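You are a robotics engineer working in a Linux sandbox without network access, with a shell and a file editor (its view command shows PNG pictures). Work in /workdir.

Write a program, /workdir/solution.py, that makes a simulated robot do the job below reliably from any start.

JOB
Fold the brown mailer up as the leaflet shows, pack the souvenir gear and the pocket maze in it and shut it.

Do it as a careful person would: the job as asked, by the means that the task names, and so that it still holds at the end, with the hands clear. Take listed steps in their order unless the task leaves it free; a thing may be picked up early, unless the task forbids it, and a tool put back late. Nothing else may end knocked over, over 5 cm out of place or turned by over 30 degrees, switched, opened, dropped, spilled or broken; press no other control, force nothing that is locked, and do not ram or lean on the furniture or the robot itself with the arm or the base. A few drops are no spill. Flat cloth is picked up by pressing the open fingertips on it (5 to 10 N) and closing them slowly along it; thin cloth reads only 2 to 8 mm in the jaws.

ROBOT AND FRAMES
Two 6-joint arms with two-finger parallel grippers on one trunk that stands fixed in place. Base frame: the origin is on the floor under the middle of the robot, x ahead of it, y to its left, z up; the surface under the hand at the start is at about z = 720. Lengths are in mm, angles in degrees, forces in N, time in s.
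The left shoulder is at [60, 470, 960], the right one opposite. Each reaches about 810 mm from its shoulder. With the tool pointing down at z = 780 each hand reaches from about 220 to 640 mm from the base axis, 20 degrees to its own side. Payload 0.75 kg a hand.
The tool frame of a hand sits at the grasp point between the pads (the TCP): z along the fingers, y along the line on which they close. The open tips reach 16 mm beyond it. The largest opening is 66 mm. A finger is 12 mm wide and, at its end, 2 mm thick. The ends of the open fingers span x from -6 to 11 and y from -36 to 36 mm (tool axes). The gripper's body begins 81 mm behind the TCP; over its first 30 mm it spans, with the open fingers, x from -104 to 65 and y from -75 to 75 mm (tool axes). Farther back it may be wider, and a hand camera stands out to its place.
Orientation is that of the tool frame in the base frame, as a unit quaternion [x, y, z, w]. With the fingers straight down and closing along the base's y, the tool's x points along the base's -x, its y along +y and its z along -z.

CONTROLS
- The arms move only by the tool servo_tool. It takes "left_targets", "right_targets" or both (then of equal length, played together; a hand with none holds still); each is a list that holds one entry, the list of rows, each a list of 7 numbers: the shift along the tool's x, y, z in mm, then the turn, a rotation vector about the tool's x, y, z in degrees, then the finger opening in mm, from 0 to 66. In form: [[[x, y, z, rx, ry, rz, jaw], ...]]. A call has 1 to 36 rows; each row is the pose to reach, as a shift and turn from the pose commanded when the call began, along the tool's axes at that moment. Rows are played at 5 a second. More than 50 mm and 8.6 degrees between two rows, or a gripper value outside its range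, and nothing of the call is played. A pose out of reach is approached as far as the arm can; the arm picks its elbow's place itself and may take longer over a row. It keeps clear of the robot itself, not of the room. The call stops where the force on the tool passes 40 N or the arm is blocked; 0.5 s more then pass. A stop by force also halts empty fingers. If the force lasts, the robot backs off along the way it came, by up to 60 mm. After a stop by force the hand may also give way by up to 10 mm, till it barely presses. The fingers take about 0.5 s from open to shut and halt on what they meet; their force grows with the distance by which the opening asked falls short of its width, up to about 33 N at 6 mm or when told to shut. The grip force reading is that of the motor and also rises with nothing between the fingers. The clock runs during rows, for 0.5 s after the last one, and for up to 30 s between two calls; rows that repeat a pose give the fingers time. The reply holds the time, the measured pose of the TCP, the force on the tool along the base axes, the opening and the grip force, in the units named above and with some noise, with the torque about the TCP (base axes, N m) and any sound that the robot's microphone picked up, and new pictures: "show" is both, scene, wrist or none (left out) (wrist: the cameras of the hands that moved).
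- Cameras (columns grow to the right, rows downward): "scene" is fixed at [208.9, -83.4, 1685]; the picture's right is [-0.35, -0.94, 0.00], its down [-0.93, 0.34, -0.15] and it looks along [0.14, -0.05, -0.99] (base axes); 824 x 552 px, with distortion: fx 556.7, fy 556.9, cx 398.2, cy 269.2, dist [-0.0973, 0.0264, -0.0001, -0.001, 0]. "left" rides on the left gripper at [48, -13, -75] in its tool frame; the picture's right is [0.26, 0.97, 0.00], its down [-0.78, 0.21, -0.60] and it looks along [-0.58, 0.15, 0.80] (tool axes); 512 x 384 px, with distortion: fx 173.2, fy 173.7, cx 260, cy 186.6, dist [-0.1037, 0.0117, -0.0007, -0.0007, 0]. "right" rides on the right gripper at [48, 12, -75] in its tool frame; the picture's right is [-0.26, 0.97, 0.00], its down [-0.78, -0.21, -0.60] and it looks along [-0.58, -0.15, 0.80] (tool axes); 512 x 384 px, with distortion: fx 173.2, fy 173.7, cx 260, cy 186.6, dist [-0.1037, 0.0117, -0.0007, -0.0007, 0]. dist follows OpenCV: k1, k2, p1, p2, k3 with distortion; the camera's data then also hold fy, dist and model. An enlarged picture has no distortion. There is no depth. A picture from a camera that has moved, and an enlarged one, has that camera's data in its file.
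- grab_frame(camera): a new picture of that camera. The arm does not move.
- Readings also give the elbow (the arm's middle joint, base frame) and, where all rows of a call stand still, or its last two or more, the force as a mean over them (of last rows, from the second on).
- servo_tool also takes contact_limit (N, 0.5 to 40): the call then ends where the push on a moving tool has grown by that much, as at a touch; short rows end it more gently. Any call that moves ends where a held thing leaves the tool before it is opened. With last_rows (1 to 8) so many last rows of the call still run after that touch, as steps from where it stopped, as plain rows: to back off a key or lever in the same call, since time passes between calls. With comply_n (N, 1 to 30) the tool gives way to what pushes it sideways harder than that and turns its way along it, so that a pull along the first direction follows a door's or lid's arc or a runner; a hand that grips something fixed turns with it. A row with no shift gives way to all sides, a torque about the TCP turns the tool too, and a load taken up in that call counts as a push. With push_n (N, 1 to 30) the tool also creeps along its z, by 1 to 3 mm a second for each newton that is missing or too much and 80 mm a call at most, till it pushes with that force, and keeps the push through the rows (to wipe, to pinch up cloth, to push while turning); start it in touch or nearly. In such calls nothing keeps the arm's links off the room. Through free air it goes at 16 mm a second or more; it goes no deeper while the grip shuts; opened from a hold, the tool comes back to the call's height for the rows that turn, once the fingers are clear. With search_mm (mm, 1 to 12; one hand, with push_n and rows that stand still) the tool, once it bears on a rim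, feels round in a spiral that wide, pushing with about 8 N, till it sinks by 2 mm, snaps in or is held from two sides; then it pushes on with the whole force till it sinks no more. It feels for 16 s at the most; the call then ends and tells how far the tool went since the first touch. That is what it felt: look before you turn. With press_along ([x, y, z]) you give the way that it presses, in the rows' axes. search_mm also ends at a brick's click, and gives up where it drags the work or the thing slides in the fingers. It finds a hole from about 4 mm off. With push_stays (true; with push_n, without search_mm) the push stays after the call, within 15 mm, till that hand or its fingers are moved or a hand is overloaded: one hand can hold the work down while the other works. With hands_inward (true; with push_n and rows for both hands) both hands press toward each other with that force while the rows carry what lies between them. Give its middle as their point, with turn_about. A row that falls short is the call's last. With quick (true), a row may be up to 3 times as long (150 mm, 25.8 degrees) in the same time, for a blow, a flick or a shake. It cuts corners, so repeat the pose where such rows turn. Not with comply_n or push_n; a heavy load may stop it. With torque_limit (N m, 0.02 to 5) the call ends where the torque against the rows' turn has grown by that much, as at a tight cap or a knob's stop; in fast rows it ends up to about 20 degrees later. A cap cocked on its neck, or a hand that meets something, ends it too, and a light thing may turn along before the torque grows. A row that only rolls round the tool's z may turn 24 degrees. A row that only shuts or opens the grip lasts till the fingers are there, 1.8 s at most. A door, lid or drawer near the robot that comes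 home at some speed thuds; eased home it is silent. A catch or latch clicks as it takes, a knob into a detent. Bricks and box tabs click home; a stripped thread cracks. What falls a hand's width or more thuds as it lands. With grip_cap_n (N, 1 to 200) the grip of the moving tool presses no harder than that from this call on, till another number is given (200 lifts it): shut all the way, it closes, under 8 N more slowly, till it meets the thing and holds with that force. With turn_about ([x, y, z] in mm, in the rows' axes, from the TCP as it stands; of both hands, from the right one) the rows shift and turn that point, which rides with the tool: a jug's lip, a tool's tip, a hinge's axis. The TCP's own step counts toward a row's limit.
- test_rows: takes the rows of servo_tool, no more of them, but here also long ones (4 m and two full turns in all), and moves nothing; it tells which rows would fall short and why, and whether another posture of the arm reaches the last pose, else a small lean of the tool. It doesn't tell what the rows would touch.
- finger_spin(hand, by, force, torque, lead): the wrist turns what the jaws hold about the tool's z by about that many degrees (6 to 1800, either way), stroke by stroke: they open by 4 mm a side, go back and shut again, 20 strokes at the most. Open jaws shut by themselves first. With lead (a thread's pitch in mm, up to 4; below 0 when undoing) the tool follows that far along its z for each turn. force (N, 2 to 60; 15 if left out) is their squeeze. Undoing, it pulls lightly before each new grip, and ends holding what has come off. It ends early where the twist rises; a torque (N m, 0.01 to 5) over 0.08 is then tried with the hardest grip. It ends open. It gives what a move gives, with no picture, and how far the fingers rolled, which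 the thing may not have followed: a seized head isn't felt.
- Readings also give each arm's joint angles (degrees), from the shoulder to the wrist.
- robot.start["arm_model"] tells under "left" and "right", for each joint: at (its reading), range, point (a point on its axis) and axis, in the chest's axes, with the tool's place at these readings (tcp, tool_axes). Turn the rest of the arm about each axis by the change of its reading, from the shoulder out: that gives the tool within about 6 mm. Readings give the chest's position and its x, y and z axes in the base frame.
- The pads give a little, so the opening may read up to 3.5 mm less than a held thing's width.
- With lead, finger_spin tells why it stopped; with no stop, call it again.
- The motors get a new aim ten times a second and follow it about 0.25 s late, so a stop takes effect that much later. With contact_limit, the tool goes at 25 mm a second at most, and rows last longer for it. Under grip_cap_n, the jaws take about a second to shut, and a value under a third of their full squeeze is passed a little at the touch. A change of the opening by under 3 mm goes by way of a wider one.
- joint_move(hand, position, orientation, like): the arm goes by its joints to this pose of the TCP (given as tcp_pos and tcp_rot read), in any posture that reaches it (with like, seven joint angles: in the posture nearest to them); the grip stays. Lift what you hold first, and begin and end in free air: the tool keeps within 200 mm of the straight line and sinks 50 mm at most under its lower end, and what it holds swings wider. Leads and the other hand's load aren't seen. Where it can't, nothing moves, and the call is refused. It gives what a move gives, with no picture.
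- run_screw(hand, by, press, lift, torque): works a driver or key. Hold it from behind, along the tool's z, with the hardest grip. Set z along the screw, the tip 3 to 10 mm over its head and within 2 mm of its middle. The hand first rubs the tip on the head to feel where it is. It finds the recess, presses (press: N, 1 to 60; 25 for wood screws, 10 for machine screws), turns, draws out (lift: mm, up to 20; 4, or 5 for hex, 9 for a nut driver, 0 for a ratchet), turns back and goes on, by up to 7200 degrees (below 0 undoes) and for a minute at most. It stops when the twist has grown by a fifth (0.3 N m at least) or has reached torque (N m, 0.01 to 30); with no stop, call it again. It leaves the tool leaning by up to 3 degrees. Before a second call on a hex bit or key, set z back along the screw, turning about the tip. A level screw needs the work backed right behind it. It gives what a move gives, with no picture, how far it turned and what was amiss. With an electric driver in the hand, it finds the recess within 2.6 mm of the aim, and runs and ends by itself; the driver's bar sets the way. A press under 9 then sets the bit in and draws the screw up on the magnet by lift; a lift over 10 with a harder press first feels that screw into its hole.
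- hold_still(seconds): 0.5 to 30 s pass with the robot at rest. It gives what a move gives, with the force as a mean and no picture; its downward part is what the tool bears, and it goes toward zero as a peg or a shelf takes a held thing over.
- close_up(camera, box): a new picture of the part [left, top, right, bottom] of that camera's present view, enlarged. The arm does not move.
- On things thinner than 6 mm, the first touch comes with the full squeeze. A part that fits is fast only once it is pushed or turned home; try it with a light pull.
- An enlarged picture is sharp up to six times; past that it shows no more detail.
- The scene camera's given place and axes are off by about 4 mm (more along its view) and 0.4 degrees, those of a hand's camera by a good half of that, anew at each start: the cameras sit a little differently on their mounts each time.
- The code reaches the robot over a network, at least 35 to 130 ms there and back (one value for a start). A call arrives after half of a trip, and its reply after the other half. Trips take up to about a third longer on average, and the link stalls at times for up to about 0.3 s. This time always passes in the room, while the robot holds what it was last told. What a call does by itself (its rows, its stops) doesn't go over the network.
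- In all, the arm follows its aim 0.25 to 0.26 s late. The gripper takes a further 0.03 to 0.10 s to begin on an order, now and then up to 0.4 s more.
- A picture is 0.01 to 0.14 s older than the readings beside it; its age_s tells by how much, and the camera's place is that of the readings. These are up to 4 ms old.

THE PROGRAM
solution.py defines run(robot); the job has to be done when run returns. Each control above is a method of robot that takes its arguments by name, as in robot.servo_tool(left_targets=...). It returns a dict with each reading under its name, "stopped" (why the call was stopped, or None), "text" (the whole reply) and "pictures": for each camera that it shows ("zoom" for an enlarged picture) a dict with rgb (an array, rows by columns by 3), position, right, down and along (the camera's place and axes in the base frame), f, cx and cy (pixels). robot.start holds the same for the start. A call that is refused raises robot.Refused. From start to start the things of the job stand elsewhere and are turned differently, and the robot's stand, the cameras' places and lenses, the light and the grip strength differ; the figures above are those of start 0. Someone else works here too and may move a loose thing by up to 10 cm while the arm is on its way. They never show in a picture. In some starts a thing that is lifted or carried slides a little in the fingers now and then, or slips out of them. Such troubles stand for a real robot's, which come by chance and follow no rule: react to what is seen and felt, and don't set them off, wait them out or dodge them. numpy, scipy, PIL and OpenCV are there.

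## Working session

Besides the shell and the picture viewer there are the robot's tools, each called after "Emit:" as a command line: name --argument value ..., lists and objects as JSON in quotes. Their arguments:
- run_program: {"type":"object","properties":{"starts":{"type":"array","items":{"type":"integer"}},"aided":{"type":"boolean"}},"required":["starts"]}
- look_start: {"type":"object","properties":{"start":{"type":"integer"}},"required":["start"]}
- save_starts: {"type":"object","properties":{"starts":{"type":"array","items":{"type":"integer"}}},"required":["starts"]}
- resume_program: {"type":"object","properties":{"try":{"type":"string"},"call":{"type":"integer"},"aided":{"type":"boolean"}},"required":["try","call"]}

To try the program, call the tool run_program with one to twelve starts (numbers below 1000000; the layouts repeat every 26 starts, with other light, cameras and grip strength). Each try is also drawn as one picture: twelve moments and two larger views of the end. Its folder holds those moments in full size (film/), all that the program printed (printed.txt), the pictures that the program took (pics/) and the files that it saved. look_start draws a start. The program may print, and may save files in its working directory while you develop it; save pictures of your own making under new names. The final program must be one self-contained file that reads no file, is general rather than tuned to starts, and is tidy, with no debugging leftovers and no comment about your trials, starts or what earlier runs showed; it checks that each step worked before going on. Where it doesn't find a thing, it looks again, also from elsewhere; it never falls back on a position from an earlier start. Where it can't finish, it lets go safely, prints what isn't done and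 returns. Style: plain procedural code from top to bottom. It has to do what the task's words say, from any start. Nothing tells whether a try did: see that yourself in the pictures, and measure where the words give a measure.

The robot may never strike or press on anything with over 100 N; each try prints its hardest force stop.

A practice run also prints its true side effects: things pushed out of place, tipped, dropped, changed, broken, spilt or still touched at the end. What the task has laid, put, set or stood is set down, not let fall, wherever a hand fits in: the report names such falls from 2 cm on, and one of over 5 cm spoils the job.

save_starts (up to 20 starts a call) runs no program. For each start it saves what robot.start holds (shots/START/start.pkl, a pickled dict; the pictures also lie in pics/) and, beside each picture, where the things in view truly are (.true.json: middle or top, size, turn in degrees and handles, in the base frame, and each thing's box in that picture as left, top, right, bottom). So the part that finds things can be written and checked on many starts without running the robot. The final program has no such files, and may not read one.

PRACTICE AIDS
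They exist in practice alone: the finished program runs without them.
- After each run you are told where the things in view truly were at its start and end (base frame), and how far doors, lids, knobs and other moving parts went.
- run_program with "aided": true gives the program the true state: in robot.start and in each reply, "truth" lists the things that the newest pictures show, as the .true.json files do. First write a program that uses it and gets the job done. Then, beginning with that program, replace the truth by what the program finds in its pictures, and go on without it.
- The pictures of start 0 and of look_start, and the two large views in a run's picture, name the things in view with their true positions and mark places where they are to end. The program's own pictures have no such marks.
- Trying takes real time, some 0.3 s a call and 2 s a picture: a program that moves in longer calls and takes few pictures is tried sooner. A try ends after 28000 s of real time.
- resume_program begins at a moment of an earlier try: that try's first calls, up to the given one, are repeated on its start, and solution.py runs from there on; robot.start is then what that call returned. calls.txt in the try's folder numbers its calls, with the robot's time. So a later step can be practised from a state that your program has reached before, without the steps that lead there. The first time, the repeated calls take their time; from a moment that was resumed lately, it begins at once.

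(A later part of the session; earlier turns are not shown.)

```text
truly, parts that move: brown mailer right inner wall turns from 90 (shut) to 0 (open) degrees: 0 at the start, 0 to 108.9 on the way, 95.1 at the end; brown mailer right wall top turns from 90 (shut) to 0 (open) degrees: 0 at the start, 0 to 91.1 on the way, 84.2 at the end; brown mailer right outer wall turns from 90 (shut) to 0 (open) degrees: -0 at the start, -0.2 to 90.5 on the way, 89.6 at the end; brown mailer left outer wall turns from 90 (shut) to 0 (open) degrees: -0 at the start, -0.2 to 90.5 on the way, 89.6 at the end; brown mailer right back ear turns from 90 (shut) to 0 (open) degrees: 0 at the start, -18.9 to 139.5 on the way, 89.5 at the end; brown mailer right front ear turns from 90 (shut) to 0 (open) degrees: -0 at the start, -17.6 to 142.1 on the way, 89.4 at the end; brown mailer left wall top turns from 90 (shut) to 0 (open) degrees: 0 at the start, 0 to 95.8 on the way, 83.3 at the end; brown mailer left front ear turns from 90 (shut) to 0 (open) degrees: -0 at the start, -17.6 to 138.8 on the way, 89.4 at the end
Done.

start 13: the program ran to its end; ended at 1236 s after 619 calls; force stops 1, the hardest at 40 N; side effects: none; picture: runs/075_start13/film.png
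truly, at the start (base frame, mm): brown mailer middle [369.0, 113.0, 722.0], turned -69.0 degrees; souvenir gear middle [355.0, -179.0, 728.0], turned 82.0 degrees; brown mailer inside top [373.0, 115.0, 723.0], turned -69.0 degrees; pocket maze middle [478.0, -153.0, 728.0], turned -95.0 degrees; brown mailer left outer wall middle [327.0, 223.0, 722.0], turned to -0.0 degrees (shut 90.0, open 0.0); brown mailer left back ear middle [406.0, 243.0, 722.0], turned to -0.0 degrees (shut 90.0, open 0.0); brown mailer back wall middle [446.0, 143.0, 722.0], turned to -0.0 degrees (shut 90.0, open 0.0); brown mailer left wall top middle [315.0, 254.0, 722.0], turned to -0.0 degrees (shut 90.0, open 0.0); brown mailer left front ear middle [255.0, 185.0, 722.0], turned to -0.0 degrees (shut 90.0, open 0.0); brown mailer left inner wall middle [303.0, 284.0, 722.0], turned to -0.0 degrees (shut 90.0, open 0.0); brown mailer front wall middle [293.0, 84.0, 722.0], turned to -0.0 degrees (shut 90.0, open 0.0); brown mailer left lid wing middle [486.0, 263.0, 722.0], turned to -0.0 degrees (shut 90.0, open 0.0); brown mailer right inner wall middle [435.0, -58.0, 722.0], turned to -0.0 degrees (shut 90.0, open 0.0); brown mailer lid middle [521.0, 171.0, 722.0], turned to 0.0 degrees (shut 90.0, open 0.0); brown mailer right wall top middle [423.0, -28.0, 722.0], turned to -0.0 degrees (shut 90.0, open 0.0); brown mailer right front ear middle [332.0, -17.0, 722.0], turned to -0.0 degrees (shut 90.0, open 0.0)
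truly, at the end (base frame, mm): brown mailer left wall top middle [340.0, 128.0, 781.0], turned to 82.2 degrees (shut 90.0, open 0.0); brown mailer left outer wall middle [339.0, 132.0, 751.0], turned to 89.6 degrees (shut 90.0, open 0.0); brown mailer left inner wall middle [340.0, 124.0, 752.0], turned to 97.1 degrees (shut 90.0, open 0.0); brown mailer left lid wing middle [341.0, 119.0, 757.0], turned to 93.2 degrees (shut 90.0, open 0.0); brown mailer right wall top middle [351.0, -42.0, 781.0], turned to 81.1 degrees (shut 90.0, open 0.0); brown mailer lid middle [346.0, 43.0, 778.0], turned to 91.3 degrees (shut 90.0, open 0.0); brown mailer right outer wall middle [351.0, -45.0, 751.0], turned to 89.6 degrees (shut 90.0, open 0.0); brown mailer right inner wall middle [351.0, -38.0, 753.0], turned to 98.1 degrees (shut 90.0, open 0.0); brown mailer front wall middle [293.0, 40.0, 751.0], turned to 89.0 degrees (shut 90.0, open 0.0); brown mailer tuck flap middle [296.0, 40.0, 750.0], turned to 88.3 degrees (shut 90.0, open 0.0); brown mailer back wall middle [397.0, 47.0, 751.0], turned to 91.3 degrees (shut 90.0, open 0.0)
truly, parts that move: brown mailer left outer wall turns from 90 (shut) to 0 (open) degrees: -0 at the start, -0.2 to 90.5 on the way, 89.6 at the end; brown mailer left back ear turns from 90 (shut) to 0 (open) degrees: -0 at the start, -17.6 to 135.6 on the way, 89.5 at the end; brown mailer back wall turns from 90 (shut) to 0 (open) degrees: -0 at the start, -0.2 to 143.5 on the way, 91.3 at the end; brown mailer left wall top turns from 90 (shut) to 0 (open) degrees: -0 at the start, -0 to 91 on the way, 82.2 at the end; brown mailer left front ear turns from 90 (shut) to 0 (open) degrees: -0 at the start, -13.6 to 140.7 on the way,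 89.5 at the end; brown mailer left inner wall turns from 90 (shut) to 0 (open) degrees: -0 at the start, -0 to 100 on the way, 97.1 at the end; brown mailer front wall turns from 90 (shut) to 0 (open) degrees: -0 at the start, -0 to 141.3 on the way, 89 at the end; brown mailer left lid wing turns from 90 (shut) to 0 (open) degrees: -0 at the start, -0 to 159.6 on the way, 93.2 at the end
The step broke off: stopped in row 26 (left hand): the force on the tool passed its limit at 40 N (the readings are from after the stop); the commanded pose is now the measured one
Done.

start 47: the program ran to its end; ended at 1309 s after 668 calls; force stops 0; side effects: none; picture: runs/075_start47/film.png
truly, at the start (base frame, mm): brown mailer middle [323.0, 22.0, 721.0], turned -90.0 degrees; souvenir gear middle [393.0, -141.0, 730.0], turned 8.0 degrees; brown mailer inside top [327.0, 22.0, 723.0], turned -90.0 degrees; pocket maze middle [571.0, -43.0, 731.0], turned 176.0 degrees; brown mailer right inner wall middle [324.0, -161.0, 721.0], turned to -0.0 degrees (shut 90.0, open 0.0); brown mailer left outer wall middle [322.0, 140.0, 722.0], turned to -0.0 degrees (shut 90.0, open 0.0); brown mailer left wall top middle [321.0, 173.0, 722.0], turned to -0.0 degrees (shut 90.0, open 0.0); brown mailer right wall top middle [324.0, -129.0, 721.0], turned to 0.0 degrees (shut 90.0, open 0.0); brown mailer left back ear middle [402.0, 130.0, 722.0], turned to 0.0 degrees (shut 90.0, open 0.0); brown mailer left inner wall middle [321.0, 205.0, 722.0], turned to -0.0 degrees (shut 90.0, open 0.0); brown mailer left front ear middle [241.0, 129.0, 721.0], turned to -0.0 degrees (shut 90.0, open 0.0); brown mailer right outer wall middle [324.0, -96.0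, 721.0], turned to -0.0 degrees (shut 90.0, open 0.0); brown mailer right back ear middle [404.0, -85.0, 722.0], turned to 0.0 degrees (shut 90.0, open 0.0); brown mailer back wall middle [405.0, 23.0, 722.0], turned to 0.0 degrees (shut 90.0, open 0.0); brown mailer front wall middle [241.0, 21.0, 721.0], turned to -0.0 degrees (shut 90.0, open 0.0); brown mailer left lid wing middle [485.0, 122.0, 721.0], turned to 0.0 degrees (shut 90.0, open 0.0)
truly, at the end (base frame, mm): brown mailer left wall top middle [345.0, 126.0, 781.0], turned to 82.9 degrees (shut 90.0, open 0.0); brown mailer left outer wall middle [345.0, 129.0, 751.0], turned to 89.6 degrees (shut 90.0, open 0.0); brown mailer left inner wall middle [345.0, 122.0, 752.0], turned to 96.3 degrees (shut 90.0, open 0.0); brown mailer left lid wing middle [346.0, 117.0, 757.0], turned to 91.6 degrees (shut 90.0, open 0.0); brown mailer right wall top middle [352.0, -44.0, 781.0], turned to 81.2 degrees (shut 90.0, open 0.0); brown mailer lid middle [349.0, 41.0, 778.0], turned to 91.3 degrees (shut 90.0, open 0.0); brown mailer right outer wall middle [353.0, -48.0, 751.0], turned to 89.6 degrees (shut 90.0, open 0.0); brown mailer right inner wall middle [352.0, -41.0, 753.0], turned to 98.0 degrees (shut 90.0, open 0.0); brown mailer front wall middle [296.0, 39.0, 751.0], turned to 89.0 degrees (shut 90.0, open 0.0); brown mailer tuck flap middle [299.0, 39.0, 750.0], turned to 88.3 degrees (shut 90.0, open 0.0); brown mailer back wall middle [401.0, 43.0, 751.0], turned to 91.3 degrees (shut 90.0, open 0.0)
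truly, parts that move: brown mailer right inner wall turns from 90 (shut) to 0 (open) degrees: -0 at the start, -0.1 to 108.9 on the way, 98 at the end; brown mailer left outer wall turns from 90 (shut) to 0 (open) degrees: -0 at the start, -0.2 to 90.5 on the way, 89.6 at the end; brown mailer left wall top turns from 90 (shut) to 0 (open) degrees: -0 at the start, -0 to 91.2 on the way, 82.9 at the end; brown mailer right wall top turns from 90 (shut) to 0 (open) degrees: 0 at the start, 0 to 83.9 on the way, 81.2 at the end; brown mailer left back ear turns from 90 (shut) to 0 (open) degrees: 0 at the start, -14.6 to 136.7 on the way, 89.5 at the end; brown mailer left inner wall turns from 90 (shut) to 0 (open) degrees: -0 at the start, -0.1 to 103.8 on the way, 96.3 at the end; brown mailer left front ear turns from 90 (shut) to 0 (open) degrees: -0 at the start, -16 to 136.4 on the way, 89.4 at the end; brown mailer right outer wall turns from 90 (shut) to 0 (open) degrees: -0 at the start, -0.2 to 90.6 on the way, 89.6 at the end
Done.

start 48: the program ran to its end; ended at 1289 s after 630 calls; force stops 0; side effects: none; picture: runs/075_start48/film.png
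truly, at the start (base frame, mm): brown mailer middle [360.0, 27.0, 721.0], turned -127.0 degrees; souvenir gear middle [337.0, -220.0, 728.0], turned -133.0 degrees; brown mailer inside top [363.0, 25.0, 723.0], turned -127.0 degrees; pocket maze middle [448.0, -142.0, 731.0], turned -96.0 degrees; brown mailer left outer wall middle [431.0, 121.0, 721.0], turned to -0.0 degrees (shut 90.0, open 0.0); brown mailer left front ear middle [360.0, 162.0, 722.0], turned to -0.0 degrees (shut 90.0, open 0.0); brown mailer left wall top middle [450.0, 148.0, 722.0], turned to -0.0 degrees (shut 90.0, open 0.0); brown mailer left inner wall middle [470.0, 173.0, 722.0], turned to -0.0 degrees (shut 90.0, open 0.0); brown mailer left back ear middle [489.0, 65.0, 721.0], turned to 0.0 degrees (shut 90.0, open 0.0); brown mailer front wall middle [295.0, 76.0, 722.0], turned to -0.0 degrees (shut 90.0, open 0.0); brown mailer back wall middle [426.0, -22.0, 721.0], turned to -0.0 degrees (shut 90.0, open 0.0); brown mailer right lid wing middle [431.0, -150.0, 721.0], turned to -0.0 degrees (shut 90.0, open 0.0); brown mailer right back ear middle [360.0, -108.0, 721.0], turned to 0.0 degrees (shut 90.0, open 0.0); brown mailer left lid wing middle [549.0, 8.0, 721.0], turned to 0.0 degrees (shut 90.0, open 0.0); brown mailer right inner wall middle [250.0, -120.0, 722.0], turned to -0.0 degrees (shut 90.0, open 0.0); brown mailer right wall top middle [269.0, -94.0, 721.0], turned to -0.0 degrees (shut 90.0, open 0.0)
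truly, at the end (base frame, mm): brown mailer left wall top middle [330.0, 117.0, 781.0], turned to 81.5 degrees (shut 90.0, open 0.0); brown mailer left outer wall middle [330.0, 120.0, 751.0], turned to 89.6 degrees (shut 90.0, open 0.0); brown mailer left inner wall middle [330.0, 113.0, 753.0], turned to 97.7 degrees (shut 90.0, open 0.0); brown mailer left lid wing middle [332.0, 107.0, 757.0], turned to 94.7 degrees (shut 90.0, open 0.0); purple plug middle [400.0, 468.0, 728.0], turned -90.0 degrees; brown mailer right wall top middle [344.0, -53.0, 780.0], turned to 94.9 degrees (shut 90.0, open 0.0); brown mailer right outer wall middle [344.0, -56.0, 751.0], turned to 89.6 degrees (shut 90.0, open 0.0); brown mailer lid middle [337.0, 32.0, 778.0], turned to 91.4 degrees (shut 90.0, open 0.0); brown mailer right inner wall middle [344.0, -49.0, 751.0], turned to 85.0 degrees (shut 90.0, open 0.0); brown mailer right lid wing middle [344.0, -43.0, 757.0], turned to 93.3 degrees (shut 90.0, open 0.0); brown mailer back wall middle [389.0, 36.0, 751.0], turned to 91.2 degrees (shut 90.0, open 0.0); brown mailer tuck flap middle [287.0, 28.0, 750.0], turned to 88.2 degrees (shut 90.0, open 0.0); brown mailer front wall middle [284.0, 28.0, 751.0], turned to 89.1 degrees (shut 90.0, open 0.0); blue plug middle [400.0, 603.0, 728.0], turned -90.0 degrees
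truly, parts that move: brown mailer left outer wall turns from 90 (shut) to 0 (open) degrees: -0 at the start, -0.1 to 90.5 on the way, 89.6 at the end; brown mailer left front ear turns from 90 (shut) to 0 (open) degrees: -0 at the start, -13.3 to 136.3 on the way, 89.5 at the end; brown mailer left wall top turns from 90 (shut) to 0 (open) degrees: -0 at the start, -1 to 92.7 on the way, 81.5 at the end; brown mailer left inner wall turns from 90 (shut) to 0 (open) degrees: -0 at the start, -0 to 108.6 on the way, 97.7 at the end; brown mailer left back ear turns from 90 (shut) to 0 (open) degrees: 0 at the start, -16.9 to 138.6 on the way, 89.5 at the end; brown mailer front wall turns from 90 (shut) to 0 (open) degrees: -0 at the start, -0 to 141.2 on the way, 89.1 at the end; brown mailer back wall turns from 90 (shut) to 0 (open) degrees: -0 at the start, -0.1 to 143.3 on the way, 91.2 at the end; brown mailer right lid wing turns from 90 (shut) to 0 (open) degrees: -0 at the start, -0.9 to 158.8 on the way, 93.3 at the end
Done.

start 50: the program ran to its end; ended at 1255 s after 622 calls; force stops 0; side effects: none; picture: runs/075_start50/film.png
truly, at the start (base frame, mm): brown mailer middle [385.0, 130.0, 721.0], turned -87.0 degrees; souvenir gear middle [325.0, -133.0, 728.0], turned 99.0 degrees; brown mailer inside top [389.0, 130.0, 723.0], turned -87.0 degrees; pocket maze middle [504.0, -106.0, 728.0], turned 41.0 degrees; brown mailer left outer wall middle [379.0, 248.0, 721.0], turned to -0.0 degrees (shut 90.0, open 0.0); brown mailer front wall middle [303.0, 126.0, 721.0], turned to 0.0 degrees (shut 90.0, open 0.0); brown mailer back wall middle [467.0, 134.0, 721.0], turned to -0.0 degrees (shut 90.0, open 0.0); brown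 mailer left front ear middle [299.0, 234.0, 721.0], turned to -0.0 degrees (shut 90.0, open 0.0); brown mailer left back ear middle [460.0, 242.0, 721.0], turned to 0.0 degrees (shut 90.0, open 0.0); brown mailer left wall top middle [377.0, 281.0, 721.0], turned to 0.0 degrees (shut 90.0, open 0.0); brown mailer right outer wall middle [391.0, 12.0, 721.0], turned to -0.0 degrees (shut 90.0, open 0.0); brown mailer left inner wall middle [376.0, 313.0, 721.0], turned to 0.0 degrees (shut 90.0, open 0.0); brown mailer right inner wall middle [394.0, -53.0, 721.0], turned to 0.0 degrees (shut 90.0, open 0.0); brown mailer right front ear middle [310.0, 18.0, 721.0], turned to -0.0 degrees (shut 90.0, open 0.0); brown mailer right back ear middle [471.0, 26.0, 721.0], turned to 0.0 degrees (shut 90.0, open 0.0); brown mailer right wall top middle [392.0, -21.0, 721.0], turned to 0.0 degrees (shut 90.0, open 0.0)
truly, at the end (base frame, mm): brown mailer middle [336.0, 47.0, 721.0], turned -84.0 degrees; brown mailer left wall top middle [327.0, 132.0, 781.0], turned to 84.0 degrees (shut 90.0, open 0.0); brown mailer left outer wall middle [327.0, 135.0, 751.0], turned to 89.6 degrees (shut 90.0, open 0.0); brown mailer left inner wall middle [327.0, 128.0, 752.0], turned to 95.2 degrees (shut 90.0, open 0.0); brown mailer left lid wing middle [329.0, 122.0, 757.0], turned to 94.1 degrees (shut 90.0, open 0.0); brown mailer right wall top middle [344.0, -38.0, 781.0], turned to 83.3 degrees (shut 90.0, open 0.0); brown mailer lid middle [336.0, 47.0, 778.0], turned to 91.3 degrees (shut 90.0, open 0.0); brown mailer right outer wall middle [344.0, -41.0, 751.0], turned to 89.6 degrees (shut 90.0, open 0.0); brown mailer right front ear middle [314.0, -41.0, 750.0],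 turned to 89.4 degrees (shut 90.0, open 0.0); brown mailer back wall middle [387.0, 52.0, 751.0], turned to 91.3 degrees (shut 90.0, open 0.0); brown mailer right inner wall middle [344.0, -34.0, 752.0], turned to 96.0 degrees (shut 90.0, open 0.0); brown mailer right lid wing middle [344.0, -29.0, 757.0], turned to 91.6 degrees (shut 90.0, open 0.0); brown mailer tuck flap middle [286.0, 42.0, 750.0], turned to 88.3 degrees (shut 90.0, open 0.0); brown mailer front wall middle [283.0, 42.0, 751.0], turned to 89.0 degrees (shut 90.0, open 0.0); purple plug middle [450.0, 568.0, 728.0], turned -90.0 degrees; purple lead middle [343.0, 605.0, 723.0]
truly, parts that move: brown mailer left outer wall turns from 90 (shut) to 0 (open) degrees: -0 at the start, -0.2 to 90.5 on the way, 89.6 at the end; brown mailer front wall turns from 90 (shut) to 0 (open) degrees: 0 at the start, 0 to 142.6 on the way, 89 at the end; brown mailer back wall turns from 90 (shut) to 0 (open) degrees: -0 at the start, -0.1 to 142.9 on the way, 91.3 at the end; brown mailer left front ear turns from 90 (shut) to 0 (open) degrees: -0 at the start, -17.3 to 138.7 on the way, 89.4 at the end; brown mailer left back ear turns from 90 (shut) to 0 (open) degrees: 0 at the start, -16.1 to 140.4 on the way, 89.5 at the end; brown mailer left wall top turns from 90 (shut) to 0 (open) degrees: 0 at the start, 0 to 93.6 on the way, 84 at the end; brown mailer right outer wall turns from 90 (shut) to 0 (open) degrees: -0 at the start, -0.2 to 90.5 on the way, 89.6 at the end; brown mailer left inner wall turns from 90 (shut) to 0 (open) degrees: 0 at the start, -0.1 to 108.2 on the way, 95.2 at the end
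Done.

start 27: the program ran to its end; ended at 1254 s after 628 calls; force stops 4, the hardest at 40 N; side effects: none; picture: runs/075_start27/film.png
truly, at the start (base frame, mm): brown mailer middle [388.0, 223.0, 721.0], turned -64.0 degrees; souvenir gear middle [458.0, -71.0, 728.0], turned -57.0 degrees; brown mailer inside top [391.0, 224.0, 723.0], turned -64.0 degrees; pocket maze middle [569.0, 41.0, 728.0], turned 149.0 degrees; brown mailer right front ear middle [362.0, 91.0, 721.0], turned to -0.0 degrees (shut 90.0, open 0.0); brown mailer right inner wall middle [467.0, 58.0, 721.0], turned to 0.0 degrees (shut 90.0, open 0.0); brown mailer right wall top middle [453.0, 87.0, 721.0], turned to 0.0 degrees (shut 90.0, open 0.0); brown mailer right outer wall middle [439.0, 116.0, 721.0], turned to -0.0 degrees (shut 90.0, open 0.0); brown mailer front wall middle [314.0, 187.0, 721.0], turned to 0.0 degrees (shut 90.0, open 0.0); brown mailer left front ear middle [268.0, 285.0, 721.0], turned to -0.0 degrees (shut 90.0, open 0.0); brown mailer left outer wall middle [337.0, 329.0, 721.0], turned to -0.0 degrees (shut 90.0, open 0.0); brown mailer left wall top middle [322.0, 359.0, 721.0], turned to 0.0 degrees (shut 90.0, open 0.0); brown mailer back wall middle [462.0, 258.0, 721.0], turned to -0.0 degrees (shut 90.0, open 0.0); brown mailer left back ear middle [414.0, 355.0, 721.0], turned to 0.0 degrees (shut 90.0, open 0.0); brown mailer left inner wall middle [308.0, 388.0, 721.0], turned to 0.0 degrees (shut 90.0, open 0.0); brown mailer right back ear middle [507.0, 160.0, 721.0], turned to 0.0 degrees (shut 90.0, open 0.0)
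truly, at the end (base frame, mm): brown mailer middle [384.0, 42.0, 721.0], turned -87.0 degrees; brown mailer inside top [388.0, 42.0, 723.0], turned -87.0 degrees; pocket maze middle [490.0, -136.0, 728.0], turned 118.0 degrees; brown mailer left inner wall middle [377.0, 197.0, 788.0], turned to 15.1 degrees (shut 90.0, open 0.0); brown mailer left wall top middle [378.0, 178.0, 762.0], turned to 0.9 degrees (shut 90.0, open 0.0); brown mailer left lid wing middle [443.0, 143.0, 831.0], turned to 14.5 degrees (shut 90.0, open 0.0); brown mailer left outer wall middle [379.0, 153.0, 741.0], turned to 40.2 degrees (shut 90.0, open 0.0); brown mailer left front ear middle [347.0, 129.0, 752.0], turned to 81.0 degrees (shut 90.0, open 0.0); brown mailer right inner wall middle [391.0, -99.0, 795.0], turned to 7.6 degrees (shut 90.0, open 0.0); brown mailer left back ear middle [415.0, 133.0, 753.0], turned to 78.9 degrees (shut 90.0, open 0.0); brown mailer right wall top middle [390.0, -92.0, 764.0], turned to 29.8 degrees (shut 90.0, open 0.0); brown mailer tuck flap middle [463.0, 46.0, 906.0], turned to 0.2 degrees (shut 90.0, open 0.0); brown mailer right lid wing middle [457.0, -53.0, 831.0], turned to 1.4 degrees (shut 90.0, open 0.0); brown mailer right outer wall middle [389.0, -69.0, 741.0], turned to 41.1 degrees (shut 90.0, open 0.0); brown mailer lid middle [453.0, 45.0, 830.0], turned to 1.0 degrees (shut 90.0, open 0.0); brown mailer right front ear middle [355.0, -47.0, 752.0], turned to 82.8 degrees (shut 90.0, open 0.0)
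truly, parts that move: brown mailer right front ear turns from 90 (shut) to 0 (open) degrees: -0 at the start, -11.9 to 142.2 on the way, 82.8 at the end; brown mailer right inner wall turns from 90 (shut) to 0 (open) degrees: 0 at the start, -2.5 to 37.1 on the way, 7.6 at the end; brown mailer right wall top turns from 90 (shut) to 0 (open) degrees: 0 at the start, 0 to 56.3 on the way, 29.8 at the end; brown mailer right outer wall turns from 90 (shut) to 0 (open) degrees: -0 at the start, -0.2 to 86.2 on the way, 41.1 at the end; brown mailer front wall turns from 90 (shut) to 0 (open) degrees: 0 at the start, 0 to 140.5 on the way, 82.5 at the end; brown mailer left front ear turns from 90 (shut) to 0 (open) degrees: -0 at the start, -11.9 to 139.1 on the way, 81 at the end; brown mailer left outer wall turns from 90 (shut) to 0 (open) degrees: -0 at the start, -0.2 to 87.4 on the way, 40.2 at the end; brown mailer left wall top turns from 90 (shut) to 0 (open) degrees: 0 at the start, -0.2 to 7.7 on the way, 0.9 at the end
The step broke off: the right wrist would have to flip
The step broke off: stopped in row 8 (right hand): the force on the tool passed its limit at 40 N (the readings are from after the stop); the commanded pose is now the measured one
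The step broke off: stopped in row 4 (right hand): the force on the tool passed its limit at 40 N (the readings are from after the stop); the commanded pose is now the measured one
The step broke off: stopped in row 8 (right hand): the force on the tool passed its limit at 40 N (the readings are from after the stop); the commanded pose is now the measured one
The step broke off: stopped in row 8 (right hand): the force on the tool passed its limit at 40 N (the readings are from after the stop); the commanded pose is now the measured one
Stopped: the right wall's tabs are not in their slots. Not done: fold the mailer; pack the gear and the maze; shut the mailer

start 32: the program ran to its end; ended at 1224 s after 602 calls; force stops 0; side effects: none; picture: runs/075_start32/film.png
truly, at the start (base frame, mm): brown mailer middle [307.0, -39.0, 721.0], turned -83.0 degrees; souvenir gear middle [231.0, -217.0, 728.0], turned 16.0 degrees; brown mailer inside top [311.0, -39.0, 723.0], turned -83.0 degrees; pocket maze middle [491.0, -206.0, 728.0], turned 146.0 degrees; brown mailer back wall middle [388.0, -29.0, 721.0], turned to -0.0 degrees (shut 90.0, open 0.0); brown mailer left back ear middle [373.0, 78.0, 721.0], turned to 0.0 degrees (shut 90.0, open 0.0); brown mailer left outer wall middle [292.0, 78.0, 721.0], turned to -0.0 degrees (shut 90.0, open 0.0); brown mailer lid middle [468.0, -18.0, 721.0], turned to -0.0 degrees (shut 90.0, open 0.0); brown mailer left wall top middle [287.0, 110.0, 721.0], turned to 0.0 degrees (shut 90.0, open 0.0); brown mailer left lid wing middle [456.0, 80.0, 721.0], turned to 0.0 degrees (shut 90.0, open 0.0); brown mailer front wall middle [226.0, -50.0, 721.0], turned to 0.0 degrees (shut 90.0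, open 0.0); brown mailer right back ear middle [401.0, -136.0, 721.0], turned to 0.0 degrees (shut 90.0, open 0.0); brown mailer left front ear middle [213.0, 57.0, 721.0], turned to -0.0 degrees (shut 90.0, open 0.0); brown mailer left inner wall middle [283.0, 142.0, 721.0], turned to 0.0 degrees (shut 90.0, open 0.0); brown mailer right outer wall middle [322.0, -156.0, 721.0], turned to -0.0 degrees (shut 90.0, open 0.0); brown mailer right lid wing middle [481.0, -116.0, 721.0], turned to 0.0 degrees (shut 90.0, open 0.0)
truly, at the end (base frame, mm): brown mailer left wall top middle [335.0, 127.0, 781.0], turned to 81.7 degrees (shut 90.0, open 0.0); brown mailer left outer wall middle [335.0, 130.0, 751.0], turned to 89.6 degrees (shut 90.0, open 0.0); brown mailer left inner wall middle [335.0, 123.0, 753.0], turned to 97.5 degrees (shut 90.0, open 0.0); brown mailer left lid wing middle [337.0, 117.0, 757.0], turned to 95.0 degrees (shut 90.0, open 0.0); purple plug middle [350.0, 468.0, 728.0], turned -90.0 degrees; purple lead middle [243.0, 505.0, 723.0]; brown mailer right wall top middle [348.0, -43.0, 781.0], turned to 81.6 degrees (shut 90.0, open 0.0); brown mailer lid middle [342.0, 42.0, 778.0], turned to 91.3 degrees (shut 90.0, open 0.0); brown mailer right outer wall middle [348.0, -46.0, 751.0], turned to 89.6 degrees (shut 90.0, open 0.0); purple plug middle [350.0, 542.0, 728.0], turned -90.0 degrees; brown mailer right inner wall middle [347.0, -39.0, 753.0], turned to 97.6 degrees (shut 90.0, open 0.0); brown mailer tuck flap middle [292.0, 38.0, 750.0], turned to 88.3 degrees (shut 90.0, open 0.0); brown mailer front wall middle [289.0, 38.0, 751.0], turned to 89.0 degrees (shut 90.0, open 0.0); brown mailer back wall middle [393.0, 46.0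, 751.0], turned to 91.3 degrees (shut 90.0, open 0.0)
truly, parts that move: brown mailer back wall turns from 90 (shut) to 0 (open) degrees: -0 at the start, -0.1 to 143.2 on the way, 91.3 at the end; brown mailer left back ear turns from 90 (shut) to 0 (open) degrees: 0 at the start, -16.8 to 136.2 on the way, 89.5 at the end; brown mailer left outer wall turns from 90 (shut) to 0 (open) degrees: -0 at the start, -0.2 to 90.5 on the way, 89.6 at the end; brown mailer lid turns from 90 (shut) to 0 (open) degrees: -0 at the start, -3.2 to 91.3 on the way, 91.3 at the end; brown mailer left wall top turns from 90 (shut) to 0 (open) degrees: 0 at the start, 0 to 91.8 on the way, 81.7 at the end; brown mailer left lid wing turns from 90 (shut) to 0 (open) degrees: 0 at the start, 0 to 161.8 on the way, 95 at the end; brown mailer front wall turns from 90 (shut) to 0 (open) degrees: 0 at the start, 0 to 142.6 on the way, 89 at the end; brown mailer right back ear turns from 90 (shut) to 0 (open) degrees: 0 at the start, -19.4 to 137.1 on the way, 89.5 at the end
Done.

start 38: the program ran to its end; ended at 1293 s after 635 calls; force stops 0; side effects: none; picture: runs/075_start38/film.png
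truly, at the start (base frame, mm): brown mailer middle [352.0, -6.0, 721.0], turned -56.0 degrees; souvenir gear middle [374.0, -241.0, 728.0], turned 115.0 degrees; brown mailer inside top [355.0, -3.0, 723.0], turned -56.0 degrees; pocket maze middle [529.0, -222.0, 728.0], turned -76.0 degrees; brown mailer back wall middle [420.0, 40.0, 721.0], turned to -0.0 degrees (shut 90.0, open 0.0); brown mailer left outer wall middle [286.0, 92.0, 721.0], turned to -0.0 degrees (shut 90.0, open 0.0); brown mailer left back ear middle [358.0, 129.0, 721.0], turned to 0.0 degrees (shut 90.0, open 0.0); brown mailer front wall middle [284.0, -51.0, 721.0], turned to 0.0 degrees (shut 90.0, open 0.0); brown mailer left wall top middle [267.0, 120.0, 721.0], turned to 0.0 degrees (shut 90.0, open 0.0); brown mailer left front ear middle [225.0, 39.0, 721.0], turned to -0.0 degrees (shut 90.0, open 0.0); brown mailer lid middle [486.0, 85.0, 721.0], turned to -0.0 degrees (shut 90.0, open 0.0); brown mailer right outer wall middle [418.0, -103.0, 721.0], turned to -0.0 degrees (shut 90.0, open 0.0); brown mailer right back ear middle [479.0, -50.0, 721.0], turned to 0.0 degrees (shut 90.0, open 0.0); brown mailer left inner wall middle [249.0, 146.0, 721.0], turned to 0.0 degrees (shut 90.0, open 0.0); brown mailer left lid wing middle [432.0, 167.0, 721.0], turned to 0.0 degrees (shut 90.0, open 0.0); brown mailer right front ear middle [345.0, -140.0, 721.0], turned to -0.0 degrees (shut 90.0, open 0.0)
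truly, at the end (base frame, mm): brown mailer left wall top middle [344.0, 130.0, 781.0], turned to 82.9 degrees (shut 90.0, open 0.0); brown mailer left outer wall middle [343.0, 133.0, 751.0], turned to 89.6 degrees (shut 90.0, open 0.0); brown mailer left inner wall middle [344.0, 126.0, 752.0], turned to 96.3 degrees (shut 90.0, open 0.0); brown mailer left lid wing middle [345.0, 120.0, 757.0], turned to 95.0 degrees (shut 90.0, open 0.0); purple plug middle [450.0, 468.0, 728.0], turned -90.0 degrees; brown mailer right wall top middle [352.0, -41.0, 781.0], turned to 79.2 degrees (shut 90.0, open 0.0); brown mailer lid middle [348.0, 45.0, 778.0], turned to 91.3 degrees (shut 90.0, open 0.0); brown mailer right outer wall middle [352.0, -44.0, 751.0], turned to 89.6 degrees (shut 90.0, open 0.0); brown mailer right inner wall middle [352.0, -37.0, 753.0], turned to 100.0 degrees (shut 90.0, open 0.0); brown mailer front wall middle [295.0, 42.0, 751.0], turned to 89.0 degrees (shut 90.0, open 0.0); brown mailer tuck flap middle [298.0, 42.0, 750.0], turned to 88.3 degrees (shut 90.0, open 0.0); brown mailer back wall middle [400.0, 47.0, 751.0], turned to 91.3 degrees (shut 90.0, open 0.0)
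truly, parts that move: brown mailer back wall turns from 90 (shut) to 0 (open) degrees: -0 at the start, -0.1 to 142.6 on the way, 91.3 at the end; brown mailer left outer wall turns from 90 (shut) to 0 (open) degrees: -0 at the start, -0.2 to 90.5 on the way, 89.6 at the end; brown mailer left back ear turns from 90 (shut) to 0 (open) degrees: 0 at the start, -15.5 to 136.5 on the way, 89.5 at the end; brown mailer front wall turns from 90 (shut) to 0 (open) degrees: 0 at the start, 0 to 141.6 on the way, 89 at the end; brown mailer left wall top turns from 90 (shut) to 0 (open) degrees: 0 at the start, 0 to 91.1 on the way, 82.9 at the end; brown mailer left front ear turns from 90 (shut) to 0 (open) degrees: -0 at the start, -14.1 to 140.1 on the way, 89.5 at the end; brown mailer lid turns from 90 (shut) to 0 (open) degrees: -0 at the start, -3.2 to 91.4 on the way, 91.3 at the end; brown mailer right outer wall turns from 90 (shut) to 0 (open) degrees: -0 at the start, -0.2 to 90.6 on the way, 89.6 at the end
Done.

start 33: the program ran to its end; ended at 1209 s after 605 calls; force stops 0; side effects: none; picture: runs/075_start33/film.png
truly, at the start (base frame, mm): brown mailer middle [388.0, 144.0, 721.0], turned -90.0 degrees; souvenir gear middle [359.0, -144.0, 728.0], turned -164.0 degrees; brown mailer inside top [392.0, 144.0, 723.0], turned -90.0 degrees; pocket maze middle [507.0, -49.0, 728.0], turned 144.0 degrees; brown mailer front wall middle [306.0, 145.0, 721.0], turned to 0.0 degrees (shut 90.0, open 0.0); brown mailer left front ear middle [308.0, 253.0, 721.0], turned to -0.0 degrees (shut 90.0, open 0.0); brown mailer right front ear middle [307.0, 37.0, 721.0], turned to -0.0 degrees (shut 90.0, open 0.0); brown mailer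 left outer wall middle [389.0, 262.0, 721.0], turned to -0.0 degrees (shut 90.0, open 0.0); brown mailer right outer wall middle [387.0, 26.0, 721.0], turned to -0.0 degrees (shut 90.0, open 0.0); brown mailer back wall middle [470.0, 144.0, 721.0], turned to -0.0 degrees (shut 90.0, open 0.0); brown mailer left wall top middle [389.0, 295.0, 721.0], turned to 0.0 degrees (shut 90.0, open 0.0); brown mailer right wall top middle [387.0, -7.0, 721.0], turned to 0.0 degrees (shut 90.0, open 0.0); brown mailer left back ear middle [469.0, 252.0, 721.0], turned to 0.0 degrees (shut 90.0, open 0.0); brown mailer right back ear middle [468.0, 36.0, 721.0], turned to 0.0 degrees (shut 90.0, open 0.0); brown mailer left inner wall middle [389.0, 327.0, 721.0], turned to 0.0 degrees (shut 90.0, open 0.0); brown mailer right inner wall middle [387.0, -39.0, 721.0], turned to 0.0 degrees (shut 90.0, open 0.0)
truly, at the end (base frame, mm): brown mailer left wall top middle [325.0, 130.0, 781.0], turned to 83.0 degrees (shut 90.0, open 0.0); brown mailer left outer wall middle [325.0, 133.0, 751.0], turned to 89.6 degrees (shut 90.0, open 0.0); brown mailer left inner wall middle [326.0, 126.0, 752.0], turned to 96.2 degrees (shut 90.0, open 0.0); brown mailer left lid wing middle [327.0, 120.0, 757.0], turned to 93.7 degrees (shut 90.0, open 0.0); brown mailer lid middle [336.0, 45.0, 778.0], turned to 91.3 degrees (shut 90.0, open 0.0); brown mailer right wall top middle [346.0, -40.0, 781.0], turned to 83.4 degrees (shut 90.0, open 0.0); brown mailer back wall middle [387.0, 52.0, 751.0], turned to 91.3 degrees (shut 90.0, open 0.0); brown mailer right outer wall middle [347.0, -43.0, 751.0], turned to 89.6 degrees (shut 90.0, open 0.0); brown mailer right inner wall middle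 [346.0, -36.0, 752.0], turned to 95.9 degrees (shut 90.0, open 0.0); brown mailer tuck flap middle [286.0, 39.0, 750.0], turned to 88.3 degrees (shut 90.0, open 0.0); brown mailer front wall middle [283.0, 38.0, 751.0], turned to 89.0 degrees (shut 90.0, open 0.0); purple plug middle [450.0, 568.0, 728.0], turned -90.0 degrees; purple lead middle [343.0, 605.0, 723.0]; purple plug middle [450.0, 642.0, 728.0], turned -90.0 degrees
truly, parts that move: brown mailer front wall turns from 90 (shut) to 0 (open) degrees: 0 at the start, 0 to 141.7 on the way, 89 at the end; brown mailer left front ear turns from 90 (shut) to 0 (open) degrees: -0 at the start, -14.4 to 140.4 on the way, 89.5 at the end; brown mailer right front ear turns from 90 (shut) to 0 (open) degrees: -0 at the start, -14.4 to 144.2 on the way, 89.5 at the end; brown mailer left outer wall turns from 90 (shut) to 0 (open) degrees: -0 at the start, -0.2 to 90.6 on the way, 89.6 at the end; brown mailer right outer wall turns from 90 (shut) to 0 (open) degrees: -0 at the start, -0.2 to 90.5 on the way, 89.6 at the end; brown mailer back wall turns from 90 (shut) to 0 (open) degrees: -0 at the start, -0.1 to 143.3 on the way, 91.3 at the end; brown mailer left wall top turns from 90 (shut) to 0 (open) degrees: 0 at the start, 0 to 93.2 on the way, 83 at the end; brown mailer right wall top turns from 90 (shut) to 0 (open) degrees: 0 at the start, 0 to 92.3 on the way, 83.4 at the end
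Done.

start 35: the program ran to its end; ended at 1360 s after 658 calls; force stops 1, the hardest at 40 N; side effects: none; picture: runs/075_start35/film.png
truly, at the start (base frame, mm): brown mailer middle [362.0, 40.0, 721.0], turned -124.0 degrees; souvenir gear middle [364.0, -175.0, 728.0], turned -82.0 degrees; brown mailer inside top [365.0, 38.0, 723.0], turned -124.0 degrees; pocket maze middle [524.0, -169.0, 730.0], turned 47.0 degrees; brown mailer front wall middle [295.0, 86.0, 721.0], turned to 0.0 degrees (shut 90.0, open 0.0); brown mailer left front ear middle [356.0, 174.0, 721.0], turned to -0.0 degrees (shut 90.0, open 0.0); brown mailer left outer wall middle [429.0, 137.0, 722.0], turned to -0.0 degrees (shut 90.0, open 0.0); brown mailer left wall top middle [447.0, 164.0, 722.0], turned to -0.0 degrees (shut 90.0, open 0.0); brown mailer right front ear middle [235.0, -4.0, 721.0], turned to 0.0 degrees (shut 90.0, open 0.0); brown mailer back wall middle [430.0, -7.0, 722.0], turned to 0.0 degrees (shut 90.0, open 0.0); brown mailer left inner wall middle [465.0, 191.0, 722.0], turned to -0.0 degrees (shut 90.0, open 0.0); brown mailer left back ear middle [489.0, 84.0, 722.0], turned to -0.0 degrees (shut 90.0, open 0.0); brown mailer right outer wall middle [296.0, -58.0, 722.0], turned to 0.0 degrees (shut 90.0, open 0.0); brown mailer right wall top middle [277.0, -85.0, 722.0], turned to -0.0 degrees (shut 90.0, open 0.0); brown mailer right back ear middle [368.0, -95.0, 721.0], turned to 0.0 degrees (shut 90.0, open 0.0); brown mailer lid middle [496.0, -52.0, 721.0], turned to -0.0 degrees (shut 90.0, open 0.0)
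truly, at the end (base frame, mm): brown mailer left wall top middle [335.0, 129.0, 781.0], turned to 83.4 degrees (shut 90.0, open 0.0); brown mailer left outer wall middle [335.0, 132.0, 751.0], turned to 89.6 degrees (shut 90.0, open 0.0); brown mailer left inner wall middle [335.0, 125.0, 752.0], turned to 95.9 degrees (shut 90.0, open 0.0); brown mailer left lid wing middle [336.0, 120.0, 757.0], turned to 92.3 degrees (shut 90.0, open 0.0); brown mailer right wall top middle [343.0, -41.0, 781.0], turned to 79.5 degrees (shut 90.0, open 0.0); brown mailer lid middle [339.0, 44.0, 778.0], turned to 91.3 degrees (shut 90.0, open 0.0); purple plug middle [400.0, 518.0, 728.0], turned -90.0 degrees; brown mailer right outer wall middle [343.0, -45.0, 751.0], turned to 89.6 degrees (shut 90.0, open 0.0); brown mailer front wall middle [286.0, 41.0, 751.0], turned to 89.0 degrees (shut 90.0, open 0.0); brown mailer right inner wall middle [343.0, -37.0, 753.0], turned to 99.7 degrees (shut 90.0, open 0.0); brown mailer tuck flap middle [289.0, 41.0, 750.0], turned to 88.3 degrees (shut 90.0, open 0.0); brown mailer back wall middle [391.0, 46.0, 751.0], turned to 91.3 degrees (shut 90.0, open 0.0); purple lead middle [293.0, 555.0, 723.0]; purple plug middle [400.0, 592.0, 728.0], turned -90.0 degrees; blue plug middle [400.0, 653.0, 728.0], turned -90.0 degrees
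truly, parts that move: brown mailer front wall turns from 90 (shut) to 0 (open) degrees: 0 at the start, 0 to 142.9 on the way, 89 at the end; brown mailer left front ear turns from 90 (shut) to 0 (open) degrees: -0 at the start, -18 to 140.5 on the way, 89.4 at the end; brown mailer left outer wall turns from 90 (shut) to 0 (open) degrees: -0 at the start, -0.2 to 90.5 on the way, 89.6 at the end; brown mailer left wall top turns from 90 (shut) to 0 (open) degrees: -0 at the start, -0 to 90.8 on the way, 83.4 at the end; brown mailer right front ear turns from 90 (shut) to 0 (open) degrees: 0 at the start, -18 to 140.6 on the way, 89.5 at the end; brown mailer back wall turns from 90 (shut) to 0 (open) degrees: 0 at the start, -0.2 to 142.6 on the way, 91.3 at the end; brown mailer left inner wall turns from 90 (shut) to 0 (open) degrees: -0 at the start, -0.1 to 108.6 on the way, 95.9 at the end; brown mailer left back ear turns from 90 (shut) to 0 (open) degrees: -0 at the start, -15.5 to 139.1 on the way, 89.5 at the end
The step broke off: stopped in row 10 (left hand): the force on the tool passed its limit at 40 N (the readings are from after the stop); the commanded pose is now the measured one
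Done.
```

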